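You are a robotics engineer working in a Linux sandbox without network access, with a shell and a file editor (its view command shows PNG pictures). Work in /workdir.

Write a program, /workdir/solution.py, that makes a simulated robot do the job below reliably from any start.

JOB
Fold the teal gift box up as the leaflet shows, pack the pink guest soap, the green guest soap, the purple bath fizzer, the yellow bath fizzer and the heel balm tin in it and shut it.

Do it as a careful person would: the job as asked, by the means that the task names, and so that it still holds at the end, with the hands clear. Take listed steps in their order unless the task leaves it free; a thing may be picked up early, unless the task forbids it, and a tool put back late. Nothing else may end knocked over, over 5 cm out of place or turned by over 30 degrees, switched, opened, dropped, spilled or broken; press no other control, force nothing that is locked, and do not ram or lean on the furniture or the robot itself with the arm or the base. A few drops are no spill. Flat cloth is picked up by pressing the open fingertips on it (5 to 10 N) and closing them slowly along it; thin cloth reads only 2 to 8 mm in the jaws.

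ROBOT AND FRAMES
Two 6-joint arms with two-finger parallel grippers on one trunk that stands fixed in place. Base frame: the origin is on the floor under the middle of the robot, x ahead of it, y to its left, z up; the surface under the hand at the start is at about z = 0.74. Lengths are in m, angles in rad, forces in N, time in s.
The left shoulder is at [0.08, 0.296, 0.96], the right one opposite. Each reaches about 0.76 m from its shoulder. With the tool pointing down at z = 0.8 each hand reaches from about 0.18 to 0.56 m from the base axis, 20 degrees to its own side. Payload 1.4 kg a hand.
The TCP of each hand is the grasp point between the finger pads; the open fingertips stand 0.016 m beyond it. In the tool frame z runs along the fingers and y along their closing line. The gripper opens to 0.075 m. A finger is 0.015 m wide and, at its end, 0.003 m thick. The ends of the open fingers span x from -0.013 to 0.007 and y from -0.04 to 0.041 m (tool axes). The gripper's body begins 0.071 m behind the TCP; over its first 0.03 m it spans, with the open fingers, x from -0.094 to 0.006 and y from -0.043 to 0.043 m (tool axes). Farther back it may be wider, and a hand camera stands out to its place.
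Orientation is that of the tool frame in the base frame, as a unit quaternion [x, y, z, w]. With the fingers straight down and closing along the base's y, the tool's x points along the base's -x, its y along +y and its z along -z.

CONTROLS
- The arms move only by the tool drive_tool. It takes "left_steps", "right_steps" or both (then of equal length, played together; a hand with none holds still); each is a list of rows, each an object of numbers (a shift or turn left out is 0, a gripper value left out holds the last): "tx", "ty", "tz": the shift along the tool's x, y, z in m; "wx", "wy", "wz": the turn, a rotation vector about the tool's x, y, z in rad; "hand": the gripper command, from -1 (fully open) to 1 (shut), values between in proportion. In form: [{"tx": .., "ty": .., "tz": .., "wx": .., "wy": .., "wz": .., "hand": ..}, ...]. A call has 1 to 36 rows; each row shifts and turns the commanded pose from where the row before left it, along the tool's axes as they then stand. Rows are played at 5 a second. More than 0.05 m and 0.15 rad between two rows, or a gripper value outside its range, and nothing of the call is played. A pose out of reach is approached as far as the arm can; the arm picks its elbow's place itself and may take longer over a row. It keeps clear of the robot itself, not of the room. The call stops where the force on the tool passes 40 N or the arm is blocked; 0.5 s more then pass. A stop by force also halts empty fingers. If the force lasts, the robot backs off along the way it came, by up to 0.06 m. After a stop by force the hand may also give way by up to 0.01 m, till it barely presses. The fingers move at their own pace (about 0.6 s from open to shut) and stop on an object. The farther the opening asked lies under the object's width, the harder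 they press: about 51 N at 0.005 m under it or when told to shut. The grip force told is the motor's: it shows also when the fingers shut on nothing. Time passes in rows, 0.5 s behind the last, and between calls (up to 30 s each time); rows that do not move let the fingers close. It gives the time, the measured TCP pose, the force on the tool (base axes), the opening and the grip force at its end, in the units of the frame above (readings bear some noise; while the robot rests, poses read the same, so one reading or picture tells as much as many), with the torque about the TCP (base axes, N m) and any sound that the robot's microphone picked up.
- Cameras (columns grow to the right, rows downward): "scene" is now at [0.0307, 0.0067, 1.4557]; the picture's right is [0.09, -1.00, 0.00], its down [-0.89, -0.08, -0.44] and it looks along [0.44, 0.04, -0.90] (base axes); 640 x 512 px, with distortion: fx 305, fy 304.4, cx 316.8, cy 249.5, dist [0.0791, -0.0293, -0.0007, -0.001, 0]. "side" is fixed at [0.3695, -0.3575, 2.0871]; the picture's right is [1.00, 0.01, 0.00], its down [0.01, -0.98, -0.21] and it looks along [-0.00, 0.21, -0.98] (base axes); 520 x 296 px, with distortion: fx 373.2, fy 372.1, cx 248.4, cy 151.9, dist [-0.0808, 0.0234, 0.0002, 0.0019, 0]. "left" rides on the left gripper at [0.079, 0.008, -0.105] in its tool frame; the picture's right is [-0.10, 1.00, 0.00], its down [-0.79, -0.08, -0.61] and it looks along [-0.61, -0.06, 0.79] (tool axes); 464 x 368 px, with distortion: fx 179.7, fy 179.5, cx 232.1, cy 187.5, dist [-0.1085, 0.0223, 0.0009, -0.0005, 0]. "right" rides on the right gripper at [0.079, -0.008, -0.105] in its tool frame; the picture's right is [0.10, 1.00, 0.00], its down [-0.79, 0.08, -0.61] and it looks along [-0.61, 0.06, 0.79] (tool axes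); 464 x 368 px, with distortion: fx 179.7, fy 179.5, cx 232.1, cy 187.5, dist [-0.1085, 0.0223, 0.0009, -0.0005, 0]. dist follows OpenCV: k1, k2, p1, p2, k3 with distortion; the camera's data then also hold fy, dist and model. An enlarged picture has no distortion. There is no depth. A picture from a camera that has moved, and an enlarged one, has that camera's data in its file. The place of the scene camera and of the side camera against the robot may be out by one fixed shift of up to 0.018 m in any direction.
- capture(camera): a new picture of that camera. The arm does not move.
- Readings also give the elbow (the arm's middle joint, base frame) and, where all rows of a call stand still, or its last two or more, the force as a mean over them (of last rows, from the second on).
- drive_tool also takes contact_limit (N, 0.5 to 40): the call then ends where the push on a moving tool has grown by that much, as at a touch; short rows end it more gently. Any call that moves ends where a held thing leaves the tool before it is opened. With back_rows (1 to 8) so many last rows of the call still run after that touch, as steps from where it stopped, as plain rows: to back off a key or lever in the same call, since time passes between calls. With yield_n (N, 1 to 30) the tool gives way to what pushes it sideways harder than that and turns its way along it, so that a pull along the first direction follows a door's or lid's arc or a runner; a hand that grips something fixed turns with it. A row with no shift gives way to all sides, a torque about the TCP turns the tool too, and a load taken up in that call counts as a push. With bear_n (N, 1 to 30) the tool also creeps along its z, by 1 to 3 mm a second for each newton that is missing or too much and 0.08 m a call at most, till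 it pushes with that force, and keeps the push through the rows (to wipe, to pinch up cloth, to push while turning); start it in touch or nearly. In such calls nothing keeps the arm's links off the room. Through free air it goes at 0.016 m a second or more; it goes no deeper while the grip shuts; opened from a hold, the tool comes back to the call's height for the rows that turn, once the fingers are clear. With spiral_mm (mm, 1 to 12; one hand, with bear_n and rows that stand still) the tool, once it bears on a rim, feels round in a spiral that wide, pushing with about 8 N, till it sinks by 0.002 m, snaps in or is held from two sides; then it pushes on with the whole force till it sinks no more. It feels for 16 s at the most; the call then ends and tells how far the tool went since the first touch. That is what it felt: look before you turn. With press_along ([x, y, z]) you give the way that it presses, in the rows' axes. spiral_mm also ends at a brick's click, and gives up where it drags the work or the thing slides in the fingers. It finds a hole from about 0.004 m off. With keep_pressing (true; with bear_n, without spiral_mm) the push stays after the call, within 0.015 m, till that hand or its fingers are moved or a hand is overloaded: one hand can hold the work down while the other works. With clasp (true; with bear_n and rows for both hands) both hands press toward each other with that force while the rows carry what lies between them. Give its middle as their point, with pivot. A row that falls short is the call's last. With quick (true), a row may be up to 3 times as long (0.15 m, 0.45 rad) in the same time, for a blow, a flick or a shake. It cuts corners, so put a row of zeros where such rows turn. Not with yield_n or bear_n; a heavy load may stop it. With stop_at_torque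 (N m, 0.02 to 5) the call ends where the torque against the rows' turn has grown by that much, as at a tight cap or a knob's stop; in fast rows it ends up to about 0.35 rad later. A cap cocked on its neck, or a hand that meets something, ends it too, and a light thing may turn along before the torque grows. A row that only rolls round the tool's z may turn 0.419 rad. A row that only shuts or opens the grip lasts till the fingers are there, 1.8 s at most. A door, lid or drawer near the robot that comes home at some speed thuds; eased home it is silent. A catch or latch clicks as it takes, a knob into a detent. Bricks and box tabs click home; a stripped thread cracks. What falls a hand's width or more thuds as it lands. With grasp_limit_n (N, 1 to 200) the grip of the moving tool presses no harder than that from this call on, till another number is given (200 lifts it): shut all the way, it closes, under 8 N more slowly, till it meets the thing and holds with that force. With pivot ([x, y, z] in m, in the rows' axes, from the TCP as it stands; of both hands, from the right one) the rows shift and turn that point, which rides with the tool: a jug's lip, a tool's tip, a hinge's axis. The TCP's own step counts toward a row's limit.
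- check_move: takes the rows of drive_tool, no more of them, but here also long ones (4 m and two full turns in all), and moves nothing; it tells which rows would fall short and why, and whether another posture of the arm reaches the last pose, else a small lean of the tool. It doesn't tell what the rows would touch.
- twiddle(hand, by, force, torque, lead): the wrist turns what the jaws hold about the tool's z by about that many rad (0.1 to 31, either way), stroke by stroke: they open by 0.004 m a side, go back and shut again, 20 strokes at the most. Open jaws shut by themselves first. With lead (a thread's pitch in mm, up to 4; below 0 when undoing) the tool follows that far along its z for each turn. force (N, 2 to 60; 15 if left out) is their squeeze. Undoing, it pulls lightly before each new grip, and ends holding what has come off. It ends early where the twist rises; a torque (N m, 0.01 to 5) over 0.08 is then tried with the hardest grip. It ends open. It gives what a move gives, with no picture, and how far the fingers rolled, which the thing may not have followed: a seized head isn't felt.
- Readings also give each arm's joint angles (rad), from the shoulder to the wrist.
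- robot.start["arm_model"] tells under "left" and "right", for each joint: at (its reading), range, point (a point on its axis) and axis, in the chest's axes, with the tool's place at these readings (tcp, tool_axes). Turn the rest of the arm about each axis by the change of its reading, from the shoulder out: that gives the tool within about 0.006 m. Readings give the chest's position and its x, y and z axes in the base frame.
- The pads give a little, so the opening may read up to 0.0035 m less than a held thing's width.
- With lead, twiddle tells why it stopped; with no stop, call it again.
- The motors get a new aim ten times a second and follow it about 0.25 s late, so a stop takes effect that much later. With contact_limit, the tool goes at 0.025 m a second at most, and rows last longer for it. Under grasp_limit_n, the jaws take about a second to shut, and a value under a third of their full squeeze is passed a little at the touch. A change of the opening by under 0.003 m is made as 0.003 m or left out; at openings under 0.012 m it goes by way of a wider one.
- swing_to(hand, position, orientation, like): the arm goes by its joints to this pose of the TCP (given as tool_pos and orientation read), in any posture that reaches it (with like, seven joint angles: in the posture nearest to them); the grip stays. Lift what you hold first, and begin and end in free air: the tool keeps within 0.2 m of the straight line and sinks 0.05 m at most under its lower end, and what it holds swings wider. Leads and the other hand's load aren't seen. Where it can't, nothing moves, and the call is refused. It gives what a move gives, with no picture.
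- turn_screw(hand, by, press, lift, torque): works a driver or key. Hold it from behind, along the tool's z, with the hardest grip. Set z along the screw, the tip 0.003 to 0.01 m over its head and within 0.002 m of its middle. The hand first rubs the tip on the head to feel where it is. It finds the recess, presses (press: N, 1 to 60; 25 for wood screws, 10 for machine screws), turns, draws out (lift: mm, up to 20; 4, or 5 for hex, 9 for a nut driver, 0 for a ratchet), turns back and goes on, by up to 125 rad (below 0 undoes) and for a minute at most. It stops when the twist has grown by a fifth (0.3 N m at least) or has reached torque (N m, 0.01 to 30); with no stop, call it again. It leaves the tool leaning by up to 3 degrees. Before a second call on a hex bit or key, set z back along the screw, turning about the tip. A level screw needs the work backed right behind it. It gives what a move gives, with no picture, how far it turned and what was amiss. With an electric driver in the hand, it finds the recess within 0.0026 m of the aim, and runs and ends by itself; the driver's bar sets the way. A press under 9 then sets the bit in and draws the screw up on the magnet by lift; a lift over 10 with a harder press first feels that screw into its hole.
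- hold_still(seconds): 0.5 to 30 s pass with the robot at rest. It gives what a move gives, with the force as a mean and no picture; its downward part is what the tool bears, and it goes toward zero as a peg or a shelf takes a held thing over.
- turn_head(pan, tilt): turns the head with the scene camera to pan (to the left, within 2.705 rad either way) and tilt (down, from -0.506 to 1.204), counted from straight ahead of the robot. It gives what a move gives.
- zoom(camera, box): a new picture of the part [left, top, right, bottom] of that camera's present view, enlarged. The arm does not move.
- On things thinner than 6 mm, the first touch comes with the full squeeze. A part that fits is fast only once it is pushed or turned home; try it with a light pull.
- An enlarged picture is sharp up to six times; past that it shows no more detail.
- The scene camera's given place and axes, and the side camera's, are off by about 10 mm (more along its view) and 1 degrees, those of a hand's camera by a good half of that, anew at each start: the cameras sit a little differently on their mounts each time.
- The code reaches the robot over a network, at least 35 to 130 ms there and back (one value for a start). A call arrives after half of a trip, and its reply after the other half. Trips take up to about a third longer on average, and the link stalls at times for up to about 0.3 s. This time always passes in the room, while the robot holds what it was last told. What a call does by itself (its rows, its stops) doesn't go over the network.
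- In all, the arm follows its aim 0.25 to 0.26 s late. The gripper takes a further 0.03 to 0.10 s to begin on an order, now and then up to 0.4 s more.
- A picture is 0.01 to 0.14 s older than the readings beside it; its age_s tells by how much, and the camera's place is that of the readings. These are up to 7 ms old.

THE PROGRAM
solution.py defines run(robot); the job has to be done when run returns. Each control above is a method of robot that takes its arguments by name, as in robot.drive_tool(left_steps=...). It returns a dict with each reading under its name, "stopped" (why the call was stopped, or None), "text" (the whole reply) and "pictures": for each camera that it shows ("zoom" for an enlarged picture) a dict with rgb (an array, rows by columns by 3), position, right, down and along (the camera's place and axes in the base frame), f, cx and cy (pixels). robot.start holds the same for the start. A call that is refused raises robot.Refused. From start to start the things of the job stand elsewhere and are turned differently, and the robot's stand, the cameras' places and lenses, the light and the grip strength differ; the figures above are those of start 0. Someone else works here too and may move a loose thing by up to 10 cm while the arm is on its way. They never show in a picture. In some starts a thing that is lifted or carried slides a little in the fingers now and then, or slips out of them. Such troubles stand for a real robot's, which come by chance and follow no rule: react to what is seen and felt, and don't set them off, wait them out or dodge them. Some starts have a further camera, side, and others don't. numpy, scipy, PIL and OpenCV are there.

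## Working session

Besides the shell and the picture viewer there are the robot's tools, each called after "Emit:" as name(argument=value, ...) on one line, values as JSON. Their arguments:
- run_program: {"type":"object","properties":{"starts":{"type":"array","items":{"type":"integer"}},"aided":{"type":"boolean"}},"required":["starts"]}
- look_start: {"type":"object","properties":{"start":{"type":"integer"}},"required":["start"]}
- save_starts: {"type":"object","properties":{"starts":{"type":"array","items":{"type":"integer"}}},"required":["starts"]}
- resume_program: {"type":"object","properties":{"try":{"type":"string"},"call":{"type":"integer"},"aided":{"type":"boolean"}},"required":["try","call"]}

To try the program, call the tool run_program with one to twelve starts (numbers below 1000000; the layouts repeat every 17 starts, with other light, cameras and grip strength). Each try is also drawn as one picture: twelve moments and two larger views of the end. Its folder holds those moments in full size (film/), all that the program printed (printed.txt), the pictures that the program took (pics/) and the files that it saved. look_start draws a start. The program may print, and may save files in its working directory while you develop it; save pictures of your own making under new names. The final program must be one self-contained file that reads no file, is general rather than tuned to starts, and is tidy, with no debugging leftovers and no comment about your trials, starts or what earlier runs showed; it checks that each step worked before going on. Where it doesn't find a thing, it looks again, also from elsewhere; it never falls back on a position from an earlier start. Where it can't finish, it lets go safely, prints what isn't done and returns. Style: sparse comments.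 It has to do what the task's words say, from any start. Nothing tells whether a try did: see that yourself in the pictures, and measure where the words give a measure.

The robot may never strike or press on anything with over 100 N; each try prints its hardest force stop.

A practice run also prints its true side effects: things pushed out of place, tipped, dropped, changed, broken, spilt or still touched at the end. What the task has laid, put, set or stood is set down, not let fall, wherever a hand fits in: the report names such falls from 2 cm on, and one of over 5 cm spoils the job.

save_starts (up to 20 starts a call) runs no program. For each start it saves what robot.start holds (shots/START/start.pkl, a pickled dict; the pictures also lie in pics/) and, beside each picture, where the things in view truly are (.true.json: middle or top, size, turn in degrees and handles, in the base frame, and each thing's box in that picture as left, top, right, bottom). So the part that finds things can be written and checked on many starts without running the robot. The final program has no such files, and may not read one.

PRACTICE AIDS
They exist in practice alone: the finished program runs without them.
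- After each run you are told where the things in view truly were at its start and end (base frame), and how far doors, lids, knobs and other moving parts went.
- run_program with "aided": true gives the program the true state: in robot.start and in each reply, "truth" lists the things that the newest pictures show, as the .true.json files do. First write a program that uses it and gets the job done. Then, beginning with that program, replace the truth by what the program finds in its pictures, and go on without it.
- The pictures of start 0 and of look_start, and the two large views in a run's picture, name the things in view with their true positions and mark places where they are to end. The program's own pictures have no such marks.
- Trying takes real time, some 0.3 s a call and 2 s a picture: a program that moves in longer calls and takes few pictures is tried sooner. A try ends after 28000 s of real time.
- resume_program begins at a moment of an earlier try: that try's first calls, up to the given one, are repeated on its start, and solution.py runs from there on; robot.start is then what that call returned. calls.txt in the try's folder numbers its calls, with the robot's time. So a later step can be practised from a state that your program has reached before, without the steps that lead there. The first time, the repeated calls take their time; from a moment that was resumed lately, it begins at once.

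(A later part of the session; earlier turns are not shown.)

```bash
cd /workdir; cat src/80_folder.py; cat build.sh; cat ed.py
```

```text
def yz(angle):
    return np.array([0, cos(angle), sin(angle)])


def on_front(front, radius):
    """The point of the front wall where the left hand works, so far from its foot."""
    return np.array([-10, 81.6, 1.5]) + radius * yz(front)


def on_lid(back, lid, x, radius, above):
    """A point so far from the lid's hinge and so far off its inner face."""
    way = 180 - back - lid
    return np.array([x, -81.6, 1.5]) + 50.9 * yz(180 - back) + radius * yz(way) + above * yz(way - 90)


def on_flap(back, lid, flap, x, radius, outside=0):
    return on_lid(back, lid, x, 153 + radius * cos(flap) + outside * sin(flap), radius * sin(flap) - outside * cos(flap))


def across_front(lean, pitch):
    """A hand that closes across the front wall, its fingers leaning toward the back wall and away from the robot."""
    return about(EX, -lean) @ tool(0, pitch)


class Folder(Creaser):
    """The leaflet's steps up to the open box."""

    def fold_sides(self):
        ahead = self.box.moved(*NEAR_SIDE.hinge).at[0] - self.origin[0]
        self.fold_up(NEAR_SIDE._replace(back=np.interp(ahead, (340, 400), (-12, -30))) if ahead > 305 else FAR_SIDE, 62)
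        if self.angles['near side'] < 82:
            self.carry(self.before_robot(405, -200, 0))
            self.fold_up(NEAR_SIDE, 76, 82)
        self.carry(self.before_robot(385, -200, -7))
        self.fold_up(FAR_SIDE, 76, 82)

    def fold_ears(self):
        # Once the ears stand, the hand no longer gets at the inner wall's crease.
        self.fold_up(INNER, 12, furthest=50)
        for place, sy in (('front', 1), ('back', -1)):
            for end, sx in (('far', 1), ('near', -1)):
                ear = f'{end} {place} ear'
                self.persist(f'the {ear} does not stay in', lambda: self.angles[ear] >= 78,
                             lambda: self.turn_ear(sx, sy, max(self.angles[ear], 0)), (ear, -15, 110))

    def turn_ear(self, sx, sy, start):
        radius, wall = 42 if sx > 0 else 32, about(EY, 4 * sx)

        def at(angle, jaws, press=0, height=35):
            point = (91.5 * sx, 78.4 * sy, 1.5) + wall @ (-sx * radius * sin(angle), sy * radius * cos(angle), height)
            pitch = np.interp(height, (40, 85), (22, 8)) * (sx > 0)
            return At(point, wall @ tool(camera=180 + sx * sy * (max(angle, 12) - 90)) @ about(EY, -pitch), jaws, -press * EZ)

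        self.approach('right', at(start, 30, height=85), 0)
        self.go(right=[at(start, 30)] + [at(start + 6, 0)] * 4 + [at(start + 12, 0)] * 2, swing=0.12, grip=45)
        self.go(right=[at(angle, 0, np.interp(angle, (12, 30), (2, 9))) for angle in np.linspace(start + 18, 152, 18)])
        self.rig.wait(4)
        self.go(right=[at(angle, 0, np.interp(angle, (85, 130), (0, 9))) for angle in np.linspace(152, 88, 9)]
                + [at(88, 30)] * 3 + [at(88, 30, height=85)])

    def hook(self):
        return self.angles['top'] + self.angles['inner']

    def fold_front(self):
        self.carry(self.before_robot(385, -200, -3))
        ranges = ('front', 0, 95), ('inner', -50, 110)
        self.persist('the top of the front wall takes no crease', lambda: self.angles['front'] >= 9 and self.hook() >= 50,
                     self.crease_top, *ranges)
        self.rig.clicks = 0
        self.persist('the inner wall does not stay down', lambda: self.angles['front'] >= 80, self.roll_over, *ranges)
        self.release()

    def hold_base(self):
        if 'right' not in self.holding:
            at = At((0, -45, 4), across_front(-25, 15), 0)
            self.approach('right', at.shifted(80 * EZ), 0)
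            self.go(right=[at.shifted(10 * EZ)])
            self.holding.add('right')
            self.go(right=[at, at._replace(push=-24 * EZ)], pace=5)

    def crease_top(self):
        """Pulls the front wall up by the inner one, then bends it at the first of the two creases between them,
        which is the stiffer and would not give by itself."""
        def pinch(front, way, jaws, pull=0, radius=26):
            return At(on_front(front, 57.8) + radius * yz(way), across_front(90 - way, np.interp(way, (35, 60), (8, 25))),
                      jaws, pull * yz(front + 90))

        def deep(front, way, jaws, press=0, radius=-1):
            return At(on_front(front, 50.8) + radius * yz(way), across_front(90 - way, np.interp(way, (45, 60, 105), (12, 20, 38))),
                      jaws, press * yz(front - 90))

        self.hold_base()
        front, way = self.angles['front'], self.angles['front'] + self.hook()
        if way < 35:
            way_in = [pinch(0, 40, 28)._replace(point=(-10, y, z) + 14 * yz(130))
                      for y, z in ((205, 60), (200, 12), (178, 7), (168, 10))] + [pinch(0, 40, 0)] * 6
        else:
            way_in = [pinch(front, way, 28, radius=85), pinch(front, way, 28)] + [pinch(front, way, 0)] * 6
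        self.approach('left', way_in[0], 0)
        self.go(left=way_in[1:], grip=35)
        self.go(left=[pinch(5, 42, 0, 3), pinch(15, 48, 0, 4)] + [pinch(55, 66, 0, 4)] * 3 + [pinch(28, 50, 0)], pace=8, swing=0.12)
        self.go(left=[pinch(26, 48, 20)] * 3 + [deep(25, 48, 20, radius=15)] + [deep(25, 48, 20)] * 2 + [deep(25, 48, 0)] * 6, pace=10)
        self.go(left=[deep(20, 70, 0, 4), deep(14, 92, 0, 6)] + [deep(8, 112, 0, 8)] * 2, pace=5, swing=0.12)
        self.rig.wait(3)
        self.go(left=[deep(30, 114, 0, 2)] + [deep(60, 116, 0, -1)] * 2, pace=8)
        self.rig.wait(3)
        self.angles.update(front=18, top=49, inner=20)
        self.go(left=[deep(42, 100, 0)] + [deep(42, 100, 30)] * 3 + [deep(42, 100, 30, radius=75)], swing=0.12)

    def roll_over(self):
        """The outer finger raises the front wall, and the inner one rolls the inner wall down and draws it home."""
        def under(front, radius, lean, jaws, push=(0, 0), gap=1.5):
            return At(on_front(front, radius) + gap * yz(front - 90) - jaws / 2 * yz(-lean),
                      across_front(lean, np.interp(lean, (30, 55), (25, 8))), jaws, (0, *push))

        def squeeze(y, lean, press=0):
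            return At((-10, y, 17), across_front(lean, 28), 0, -press * EZ)

        self.hold_base()
        front = np.clip(self.angles['front'], 17, 70)
        self.approach('left', under(70, 125, 25, 75), 0)
        self.go(left=[under(front + 10, 85, 45, 75), under(front, 62, 52, 75, gap=10)])
        self.go(left=[under(front, 40, 52, 75, gap=min(front - 11, 10))], pace=10)
        self.rig.servo(self.box, 'left', [
            under(55, 40, 50, 75, (-2, 1)), under(72, 40, 48, 75, (-4, 1)), under(85, 39, 45, 75, (-5, 0)),
            under(90, 38, 43, 52, (-5, 0)), under(90, 38, 34, 44, (-4, -2)), under(90, 37, 20, 42, (-3, -5)),
            under(90, 35, 10, 40, (-2, -7), 2.5), under(90, 30, 4, 36, (0, -8), 3), under(90, 24, 3, 28, (0, -7), 3),
            under(90, 19, 2, 27, (0, -5), 3)],
            most=15, pace=6, swing=0.08, ease=True)
        self.go(left=[squeeze(70, -4, 1.5)] * 3 + [squeeze(72, 1), squeeze(74, 5), squeeze(76, 8), squeeze(77, 7), squeeze(78, 3)]
                + [squeeze(78, 0)] * 2, pace=3, swing=0.12, grip=200)
        self.angles.update(front=90, top=74, inner=105)
        for _ in range(3):
            for lean in (-5, 4, -6, 0):
                self.go(left=[squeeze(78, lean, 3).shifted(-EZ)] * 3, swing=0.12)
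            if self.rig.opening('left') < 12:
                break
        else:
            self.angles.update(front=50, top=52, inner=60)
        loose = squeeze(78, 0)._replace(jaws=30)
        self.go(left=[loose] * 4 + [loose.shifted(75 * EZ)])
        self.rig.park('left')

    def seat_tabs(self):
        """Presses on the top of the front wall till both tabs have clicked into their slots."""
        places = iter((0, 45, -45, 0))

        def press():
            x = next(places)
            at = At((x, 76, 55), tool(camera=255), 0)
            self.approach('right', at.backed(7), 30)
            self.rig.servo(self.box, 'right', [at.backed(4)] * 2 + [at._replace(push=-force * EZ) for force in (6, 15, 22)],
                           most=26, pace=4)
            self.go(right=[at.backed(1), at.backed(35)])
            pressed.append(x)

        pressed = []
        self.persist('the tabs do not click into their slots', lambda: pressed and self.rig.clicks >= 2, press)
        self.loose = {ear: (45, 110) for ear in ('far back ear', 'near back ear')}
        self.angles.update(dict.fromkeys(('front', 'top', 'inner', 'far side', 'near side', 'far front ear', 'near front ear'), 89.5))

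    def fold_wing(self, wing):
        self.fold_up(wing, 70)
        self.persist(f'the {wing.name} does not stay up', lambda: self.angles[wing.name] >= 90,
                     lambda: self.flatten(wing._replace(camera=270 - wing.bearing)), (wing.name, 45, 120), tries=2)

    def fold_lid(self):
        self.fold_wing(FAR_WING)
        self.carry(self.before_robot(385, -170, 8))
        self.fold_wing(NEAR_WING)
        self.fold_up(FLAP, 48, furthest=103)
        self.fold_wing(NEAR_WING)
        self.carry(self.before_robot(395, -85, 0))
        self.fold_wing(FAR_WING)

    def nudge_ear(self, sx):
        at = At((45 * sx, -110, 35), tool(camera=220 if sx > 0 else 180), 0)
        self.approach('right', at, 55)
        self.go(right=[at.shifted(41 * EY)] * 3 + [at, at.backed(55)], pace=15)

    def raise_back(self):
        self.loose.update({'far wing': (80, 110), 'near wing': (80, 110), 'flap': (45, 95)})
        for ear, sx in (('far back ear', 1), ('near back ear', -1)):
            self.persist(None, lambda: self.angles[ear] >= 83, lambda: self.nudge_ear(sx), (ear, 45, 110), tries=2)
        ranges = ('back', 0, 90), ('lid', -15, 30)
        self.persist('the lid does not stay off the table', lambda: self.lid_height() > 45, self.lift_lid, *ranges)
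        self.persist('the back wall does not stay up', lambda: self.lid_height() > 100, self.push_back_up, *ranges)
        self.release()

    def lid_height(self):
        return on_lid(self.angles['back'], self.angles['lid'], 0, 135, 0)[2]

    def hold_front(self):
        if 'left' not in self.holding:
            at = At((-30, 78, 32), across_front(-1, 35), 0)
            self.approach('left', at._replace(jaws=30).shifted(45 * EZ), 0, 110)
            self.holding.add('left')
            self.go(left=[at._replace(jaws=30)] + [at] * 6 + [at._replace(push=-8 * EZ)], pace=25, grip=45)

    def lift_lid(self):
        """Lifts the lid by its flap, so that it stays high enough for a finger to get behind it."""
        def pinch(back, lid, flap, jaws, pull=0, radius=27):
            return At(on_flap(back, lid, flap, -25, radius), tool(90, 90 - back - lid - flap), jaws, pull * yz(90 - back - lid))

        self.hold_front()
        now = self.angles['back'], self.angles['lid'], self.angles['flap']
        self.approach('right', pinch(*now, 30, radius=60), 30)
        self.go(right=[pinch(*now, 30)] + [pinch(*now, 0)] * 6, grip=20)
        self.go(right=[pinch(20, 5, 60, 0, 1.5), pinch(40, 8, 55, 0, 1.5), pinch(62, 8, 45, 0, 1.5)], pace=12)
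        self.rig.wait(3)
        self.angles.update(back=24)
        self.go(right=[pinch(45, 3, 55, 0), pinch(27, 0, 60, 0)] + [pinch(27, 0, 60, 30)] * 3
                + [pinch(27, 0, 60, 30, radius=80)], pace=12)

    @staticmethod
    def behind(back, lid, radius, push=0, gap=4, drag=0):
        """The shut right hand with its tip on the outside of the lid."""
        way = 180 - back - lid
        return At(on_lid(back, lid, 0, radius, -gap), tool(90, 38), 0, push * (yz(way - 90) - drag * yz(way)))

    def way_behind(self):
        back, lid = self.angles['back'], self.angles['lid']
        near = self.behind(back, lid, 135, gap=35)
        return [At((-20, -315, 170), tool(90, 10), 0), At((-10, -320, max(near.point[2], 70)), tool(90, 30), 0), near]

    def get_behind(self):
        self.approach('right', self.way_behind()[0], 0)
        self.go(right=self.way_behind()[1:])

    def push_back_up(self):
        behind = self.behind
        self.hold_front()
        self.get_behind()
        self.go(right=[behind(self.angles['back'] + 12, 2, 132, 0.5, 12), behind(54, 4, 132, 1), behind(70, 6, 132, 1.5),
                       behind(88, 9, 130, 2), behind(90, 14, 130, 2.3)], pace=10)
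        self.rig.wait(4)
        self.angles.update(back=38, lid=0)
        self.go(right=[behind(70, 3, 135), behind(45, 0, 138)] + self.way_behind()[::-1], pace=15)

    def shut_lid(self):
        pressed = []

        def attempt():
            tucked = self.lid_turn() >= 160
            self.press_lid() if tucked else self.tuck_flap()
            pressed[:] = [tucked]

        self.persist('the lid does not stay shut', lambda: any(pressed) and self.lid_turn() >= 177.5, attempt,
                     ('back', 20, 92), ('lid', -10, 96), ('flap', 45, 95), tries=7)

    def lid_turn(self):
        return self.angles['back'] + self.angles['lid']

    def bring_lid_over(self):
        """The right hand pushes the lid over the box, which the left one keeps from sliding."""
        stop = At((-10, 85, 44), tool(-90, 60), 0)
        self.approach('left', stop.shifted(15 * EY), 45, 95)
        self.go(left=[stop])
        self.holding.add('left')
        self.get_behind()
        back, lid = self.angles['back'], self.angles['lid']
        for to_back, to_lid, radius, push in ((70, 3, 136, 1), (88, 6, 132, 1.8), (90, 20, 126, 2.3), (90, 35, 118, 2.3), (90, 55, 108, 2.3)):
            self.go(right=[self.behind(max(back, to_back), max(lid, to_lid), radius, push, drag=0.4)], pace=10)
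        self.angles.update(back=88, lid=55)
        self.loose.update(back=(20, 95), lid=(-10, 100))
        if self.fit(self.rig.zoom(self.corners(), 35), ['lid']) and self.lid_turn() < 133:
            raise Snag('the lid has caught on something')
        self.go(left=[stop.shifted((0, 40, 11))])

    def tuck_flap(self):
        """The left hand bends the flap in and leads it down behind the inner wall; the right one backs the box."""
        rig = self.rig

        def span(point, push=(0, 0), lean=23, jaws=49, finger=1):
            R = across_front(lean, 20)
            return At(point - finger * jaws / 2 * R[:, 1], R, jaws, (0, *push), finger * jaws / 2)

        def flap(lid, angle, gap=2.5):
            return on_flap(90, lid, angle, -10, 28, gap)

        def backing(y, z, push=0):
            return At((0, y, z), tool(90, 38), 0, push * EY)

        def feel_box():
            self.box = self.box.moved(0, self.box.local(rig.arms['right'].tip)[1] + 84.5)

        self.bring_lid_over()
        self.go(left=[span(point, lean=40) for point in ((-10, 135, 135), flap(55, 60, 20), flap(55, 60, 10))])
        rig.settle('left')
        self.go(left=[span(flap(56, 70), (-0.7, -1.5), 40)] * 2, pace=5)
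        self.go(right=[backing(-40, 120), backing(-105, 70), backing(-100, 42), backing(-85, 42), backing(-85, 42, 0.5)], pace=15)
        self.go(left=[span(flap(60, 88), (-2, -1), 28)] * 2, right=[backing(-85, 42, 1.5)] * 2, pace=5, swing=0.12)
        feel_box()
        self.go(left=[span((-10, 66, 93), (-2.5, -1))], right=[backing(-85, 42, 2.5)] * 2, pace=5)
        feel_box()
        rig.servo(self.box, 'left', [span((-10, 66, z), (-2.5, -2)) for z in (86, 76, 66, 56)], pace=5)
        self.angles.update(back=87, lid=92, flap=88)
        self.go(left=[span((-10, 72, 56), (-1, -2), 12, 53), span((-10, 76, 57), (0, -2), 0, 56)], pace=4, swing=0.05, ease=True)
        self.go(left=[span((-10, 20, 54), (0, -4), -3, 56, -1)] * 2, right=[backing(-87, 42)] * 2, swing=0.05)
        rig.wait(4)
        self.go(left=[span(point, (0, 0), lean, 56, -1) for point, lean in (((-10, 22, 72), 0), ((-10, 60, 120), 12), ((-10, 220, 150), 12))],
                right=[backing(-100, 44), backing(-280, 100)], pace=15)
        self.holding = set()

    def press_lid(self):
        def at(height, press=0):
            return At((0, 45, height), tool(90, 15), 0, -press * EZ)

        self.approach('right', at(85), 25)
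        self.rig.servo(self.box, 'right', [at(70, 1), at(62, 2), at(57, 2.5), at(57, 2.5)], most=6, pace=4)
        self.rig.wait(2)
        self.angles.update(back=87, lid=93, flap=88)
        self.go(right=[at(58), at(90)], pace=10)
        self.rig.park('right')
#!/bin/bash
# build.sh final | build.sh [RESUME|-] [LAST] [mainfile]
cd /workdir
if [ "$1" = final ]; then cat src/*.py > solution.py; else
R=None; [ -n "$1" ] && [ "$1" != - ] && R="'$1'"
(cat src/*.py dev/shim.py; echo "RESUME=$R; LAST=${2:-None}; MAIN=None"; [ -n "$3" ] && cat $3) > solution.py; fi
python -m py_compile solution.py
import glob
def sub(f,a,b):
    f=glob.glob(f'/workdir/src/{f}*.py')[0] if '.' not in f else f
    s=open(f).read(); assert s.count(a)==1,(f,a,s.count(a)); open(f,'w').write(s.replace(a,b))
def between(f,a,z,b):
    f=glob.glob(f'/workdir/src/{f}*.py')[0] if '.' not in f else f
    s=open(f).read(); assert s.count(a)==1,(f,a,s.count(a)); i=s.index(a); j=s.index(z,i+1) if z else len(s); open(f,'w').write(s[:i]+b+s[j:])
```

```bash
cd /workdir; ls runs/093_start113; head -5 runs/093_start113/calls.txt; for s in 102 104 106 113; do wc -l runs/093_start$s/calls.txt; grep -n -i -E "stop|force" runs/093_start$s/calls.txt | cut -c1-200 | head; done; awk 'length>120' src/*.py | wc -l;  awk 'length>130{print FILENAME": "FNR": "length}' src/*.py; python -m pyflakes solution.py 2>&1 | head; cat sm.py; cat dev/shim.py
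```

```text
calls.txt
film
film.png
pics
printed.txt
solution.py
1 1.8 s drive_tool
2 6.6 s drive_tool
3 7.8 s turn_head
4 7.9 s capture
5 8.1 s zoom
562 runs/093_start102/calls.txt
568 runs/093_start104/calls.txt
614 runs/093_start106/calls.txt
702 runs/093_start113/calls.txt
31
src/40_box.py: 175: 132
src/60_rig.py: 186: 143
src/80_folder.py: 91: 132
src/80_folder.py: 103: 132
src/80_folder.py: 104: 135
src/80_folder.py: 162: 134
src/80_folder.py: 264: 142
src/80_folder.py: 303: 142
src/85_packer.py: 72: 145
src/85_packer.py: 147: 133
python3.13: No module named pyflakes
# sm.py RUNPREFIX : compact summary of traces
import sys,glob,re
for d in sorted(glob.glob(f'/workdir/runs/{sys.argv[1]}*')):
    try: T=open(d+'/trace.txt').read().split('\n')
    except: continue
    seq=[];last=None;out=[]
    A=dict(lift='L',wedge='W',bend_over='B',flatten='F',slide='s',turn_ear='e',crease_top='C',roll_over='R',press='t',nudge_ear='n',lift_lid='U',push_back_up='P',pick='k',put='p',tuck_flap='T',press_lid='D',slide_tray='y',push_box='x',release='!',search='?')
    for l in T:
        w=l.split()
        if l.startswith('MARK'): seq.append('|'); last=None
        if not l.startswith('#') or len(w)<2: continue
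        if w[1]!=last and w[1] in A: seq.append(A[w[1]])
        last=w[1]
        m=re.search(r'(stopped in row \d+ \(\w+ hand\): (?!.*left the tool).{12,45}|out of reach.*\(row (.{20,50})|the \w+ \w+ leant.*|[^ ]*thud.{0,30})',l)
        if m: out.append(f'{w[0]} {w[1]} {(m[2] or m[1]).replace("stopped in row","r").replace("the force on the tool passed its limit","F")}'[:75])
    tf=[l for l in T if ' tuck_flap ' in l]
    fl=[int(x) for l in tf for x in re.findall(r'flap=(\d+)',l)]; ld=[x for l in tf for x in re.findall(r' lid=(\d+)',l)]
    end={k:(re.findall(rf' {k}=(-?\d+)','\n'.join(T)) or ['-'])[-1] for k in('back','lid')}
    fit=[l for l in T if l.startswith('   fit')][-1].split()[-2:]
    print(d.split('/')[-1],''.join(seq),'flapmax',max(fl,default=0),'lid',ld[-1:],end,fit)
    for o in out[:6]: print('    ',o)


import pickle, io, sys, time, traceback
np.set_printoptions(suppress=True,linewidth=200,precision=1)
TN={'front wall':'front','right side':'near side','left side':'far side','right front ear':'near front ear','left front ear':'far front ear','right back ear':'near back ear','left back ear':'far back ear','wall top':'top','inner wall':'inner','back wall':'back','lid':'lid','lid flap':'flap','right lid wing':'near wing','left lid wing':'far wing'}
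sh=lambda n:''.join(w[0] for w in n.split()) if ' ' in n else n
D=dict(n=0,truth={},told={},tie=None); LOG=[]; JOB=[]; TR=[]
I=lambda v:','.join(f'{e:.0f}' for e in np.array(v)+0.0)
def tr(*a):
    TR.append(' '.join(map(str,a)))
def tbox():
    b=D['truth'].get('')
    return b and Frame(b['centre'][0]*1000,b['centre'][1]*1000,b['yaw']%360-180)
def where():
    f=sys._getframe(1); out=[]
    while f:
        if isinstance(f.f_locals.get('self'),Bench) and not f.f_code.co_name.startswith(('_','<','go')): out.append(f.f_code.co_name)
        f=f.f_back
    return out[0] if out else ''
def wrap(cls,name):
    def deco(f):
        old=getattr(cls,name); setattr(cls,name,lambda s,*a,**k:f(old,s,*a,**k))
    return deco
@wrap(Rig,'call')
def _(old,s,control,**kw):
    r=old(s,control,**kw); D['n']+=1
    T={t['name'].replace('teal gift box','').strip():t for t in r.get('truth') or []}; D['truth'].update(T); D['fresh']=set(T)
    j=JOB[0]
    LOG.append(dict(n=D['n'],name=control,kw=kw,r={k:v for k,v in r.items() if k!='pictures' or control in('zoom','capture')},fix=s.scene_shift,bal=s.balance,box=j.box and (*j.box.at[:2],j.box.yaw),ang=dict(j.angles),loose=set(j.loose),pose={h:a.pose for h,a in s.arms.items()},err={h:a.error for h,a in s.arms.items()}))
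    new={sh(TN[k]):t['now'] for k,t in sorted(T.items()) if k in TN and abs(t['now']-D['told'].get(sh(TN[k]),0))>1.5}; D['told'].update(new)
    txt=' '.join(f'{k}={v:.0f}' for k,v in new.items())
    if '' in T:
        b=tbox(); t=f"[{I([*b.at[:2],b.yaw])} t{T['']['tilt']}]"
        if t!=D.get('tb'): D['tb']=t; txt=t+' '+txt
    ex=' | '.join(l for l in r['text'].split('\n') if not l.startswith(('t:','left_','right_','chest','head pan','left joints allow','right joints allow','stops so far')))[:170] if control in('drive_tool','hold_still') else ''
    F=j.box or ROOM
    hs=' '.join(f"{h[0]} {I(F.local(a.tip))} e={I(F.R.T@(a.tip-s.goals[h].point)*1000)} F={I(F.R.T@a.force)} w={a.width*1000:.1f}/{s.reply[h+'_grasp_force']:.0f}" for h,a in s.arms.items() if h+'_steps' in kw or kw.get('hand')==h)
    tr(f"#{D['n']} {where()} {'' if control=='drive_tool' else control}",hs,txt,ex)
    return r
@wrap(Rig,'plan')
def _(old,s,hand,frame,way,*a):
    rows=old(s,hand,frame,way,*a)
    if CHECK: CHECK(s,hand,rows)
    return rows
CHECK=None
@wrap(BoxFit,'misfit')
def _(old,s):
    m=old(s)
    if not s.doubt: TR[-1]+=f' glance={m:.3f}'; return m
    G,A=s.state(); T={TN[k]:t['now'] for k,t in D['truth'].items() if k in TN}; b=tbox(); e=''
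    if b and '' in D['fresh']:
        if D['tie'] is None: D['tie']=(G.at,b.at,b.yaw-G.yaw)
        g0,b0,dy=D['tie']; e='err'+str(np.r_[(about(EZ,dy)@(G.at-g0)+b0-b.at)[:2],G.yaw+dy-b.yaw])
    tr(f"   fit {I([*G.at[:2],G.yaw])} moved{s.x[:3]} {e} mis={m:.3f} d={max(s.doubt['x'],s.doubt['y']):.1f}",' '.join(f"{sh(k)}{A[k]:.0f}"+(f"/{T[k]:.0f}" if k in T and abs(T[k]-A[k])>2.5 else '')+('?' if s.doubt[k]>3 else '') for k in s.loose))
    return m
@wrap(Arm,'learn')
def _(old,s,A,y,cov):
    k=np.repeat([1000,57.3],3) if len(y)==6 else 1; pre=y-A@s.error; old(s,A,y,cov); tr('   learn',pre*k,(y-A@s.error)*k)
class P(pickle.Pickler):
    def persistent_id(s,o):
        if isinstance(o,type) and globals().get(o.__name__) is o and o.__module__==Rig.__module__: return o.__name__
        if o is JOB[0].rig.robot: return 'ROBOT'
class U(pickle.Unpickler):
    def persistent_load(s,n): return globals()[n]
def mark(name):
    j=JOB[0]; j.rig.wait(0.5); P(open(f'mark_{D["n"]}.pkl','wb')).dump((j,D,name)); tr('MARK',name,D['n'],'t',j.rig.reply['t'])
    print(f"{name}@{D['n']}",end=' ')
def run(robot):
    global ROBOT
    ROBOT=robot; first=0
    if RESUME:
        j,d,first=U(open(f'/workdir/runs/{RESUME}.pkl','rb')).load(); D.update(d)
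    else: j=Job(Rig(robot))
    JOB.append(j)
    try:
        if MAIN: MAIN(j)
        else:
            for k,(name,step) in list(enumerate(j.steps()))[first:LAST]:
                step(); mark(k+1)
    except (Snag,Stuck) as e:
        print('GAVE UP',D['n'],repr(e)); tr('GAVE UP',repr(e))
    except Exception as e: print('CRASH',D['n'],repr(e)); tr(traceback.format_exc()[-1500:])
    finally:
        pickle.dump(LOG,open('log.pkl','wb')); open('trace.txt','w').write('\n'.join(TR)+'\n')
```

```bash
cd /workdir; cp -r src src_093; awk 'length>120{print FILENAME": "FNR": "$0}' src/*.py | sed 's/src\///' | cut -c1-190; python - <<'E'
import ast,re,collections
s=open('/workdir/solution.py').read()
t=ast.parse(s)
names=collections.Counter(re.findall(r'\w+',s))
for n in ast.walk(t):
    if isinstance(n,(ast.FunctionDef,ast.ClassDef)) and names[n.name]<2: print('unused def',n.name)
    if isinstance(n,ast.Attribute) and isinstance(n.ctx,ast.Store) and names[n.attr]<2: print('unused attr',n.attr)
    if isinstance(n,ast.FunctionDef):
        st={m.id for m in ast.walk(n) if isinstance(m,ast.Name) and isinstance(m.ctx,ast.Store)}|{a.arg for a in n.args.args}
        ld={m.id for m in ast.walk(n) if isinstance(m,ast.Name) and isinstance(m.ctx,ast.Load)}
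        u=st-ld-{'_','self'}
        if u: print(n.name,u)
E
```

```text
20_arm.py: 84:         """The command for the fingertips, and its joint angles. Where the wrist cannot bend so far, they lean outward."""
40_box.py: 21:         panels[end + ' side'] = 'base', (s * 91.5, 0), (s, 0), flip([(91.5, 80), (142.9, 80), (142.9, -80), (91.5, -80)])
40_box.py: 106:         return np.r_[((view.project(found)[0] - pixels) * across).sum(1), (shift - first) * np.repeat([50, 10], 3) * slack]
40_box.py: 148:     Pixels that are neither teal nor wood, as those of the arms, count neither for nor against the box; nor do decoys."""
40_box.py: 175:         grids = [np.linspace(self.low[i], self.high[i], int((self.high[i] - self.low[i]) * self.lever[i] / step) + 2) for i in axes]
50_things.py: 130:         self.teal = cv2.dilate(np.uint8((blueness(self.rgb) > 0.1) & (covered == 0)), np.ones((5, 5), np.uint8)) & self.blocked
60_rig.py: 87:             n = max(1, int(np.ceil(max(1000 * np.linalg.norm(new.point - old.point) / pace, np.linalg.norm(spin) / swing,
60_rig.py: 186:                     self.go(ROOM, pace=12, grip=200, **{hand: [here] * 4 + [here.backed(10).shifted(rise / 2), here.backed(25).shifted(rise)]})
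75_crease.py: 53:         self.persist(f'the {crease.name} does not stay up', lambda: self.angles[crease.name] >= least, stroke, span, tries=8)
75_crease.py: 107:         self.go(right=[crease.pinch(to, radius, 0, np.interp(to, (90, 125), (1, 9))) for to in np.r_[90:leaning:7j, leaning]])
75_crease.py: 110:             self.go(right=[pry(*step, most) for step in np.linspace((leaning + 4, 12), (furthest, 21), 4)[[0, 1, 2, 3, 3, 3]]])
75_crease.py: 126:         for roll, span, share in ((28, 60, 0.1), (35, 45, 0.3), (33, 32, 0.6), (25, 22, 0.8), (12, 17, 0.8), (4, 17, 0.8)):
80_folder.py: 19:     return on_lid(back, lid, x, 153 + radius * cos(flap) + outside * sin(flap), radius * sin(flap) - outside * cos(flap))
80_folder.py: 54:             return At(point, wall @ tool(camera=180 + sx * sy * (max(angle, 12) - 90)) @ about(EY, -pitch), jaws, -press * EZ)
80_folder.py: 69:         self.persist('the top of the front wall takes no crease', lambda: self.angles['front'] >= 9 and self.hook() >= 50,
80_folder.py: 87:             return At(on_front(front, 57.8) + radius * yz(way), across_front(90 - way, np.interp(way, (35, 60), (8, 25))),
80_folder.py: 91:             return At(on_front(front, 50.8) + radius * yz(way), across_front(90 - way, np.interp(way, (45, 60, 105), (12, 20, 38))),
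80_folder.py: 103:         self.go(left=[pinch(5, 42, 0, 3), pinch(15, 48, 0, 4)] + [pinch(55, 66, 0, 4)] * 3 + [pinch(28, 50, 0)], pace=8, swing=0.12)
80_folder.py: 104:         self.go(left=[pinch(26, 48, 20)] * 3 + [deep(25, 48, 20, radius=15)] + [deep(25, 48, 20)] * 2 + [deep(25, 48, 0)] * 6, pace=10)
80_folder.py: 132:         self.go(left=[squeeze(70, -4, 1.5)] * 3 + [squeeze(72, 1), squeeze(74, 5), squeeze(76, 8), squeeze(77, 7), squeeze(78, 3)]
80_folder.py: 154:             self.rig.servo(self.box, 'right', [at.backed(4)] * 2 + [at._replace(push=-force * EZ) for force in (6, 15, 22)],
80_folder.py: 162:         self.angles.update(dict.fromkeys(('front', 'top', 'inner', 'far side', 'near side', 'far front ear', 'near front ear'), 89.5))
80_folder.py: 205:             return At(on_flap(back, lid, flap, -25, radius), tool(90, 90 - back - lid - flap), jaws, pull * yz(90 - back - lid))
80_folder.py: 236:         self.go(right=[behind(self.angles['back'] + 12, 2, 132, 0.5, 12), behind(54, 4, 132, 1), behind(70, 6, 132, 1.5),
80_folder.py: 264:         for to_back, to_lid, radius, push in ((70, 3, 136, 1), (88, 6, 132, 1.8), (90, 20, 126, 2.3), (90, 35, 118, 2.3), (90, 55, 108, 2.3)):
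80_folder.py: 293:         self.go(right=[backing(-40, 120), backing(-105, 70), backing(-100, 42), backing(-85, 42), backing(-85, 42, 0.5)], pace=15)
80_folder.py: 300:         self.go(left=[span((-10, 72, 56), (-1, -2), 12, 53), span((-10, 76, 57), (0, -2), 0, 56)], pace=4, swing=0.05, ease=True)
80_folder.py: 303:         self.go(left=[span(point, (0, 0), lean, 56, -1) for point, lean in (((-10, 22, 72), 0), ((-10, 60, 120), 12), ((-10, 220, 150), 12))],
85_packer.py: 28:             self.persist('the box is in the way of the tray', lambda: self.box.at[1] < most + 8, lambda: self.push_box(most))
85_packer.py: 72:             self.find_treats((self.box.at + self.tray.at)[:2] / 2, self.box.apart(self.tray.moved(0, 0, self.box.yaw - self.tray.yaw)) / 2 + 100)
85_packer.py: 147:                 rig.servo(ROOM, 'left', [At(np.r_[here[:2], z], rig.goals['left'].turn) for z in np.arange(here[2], 8, -10)], most=4)
unused def run
```

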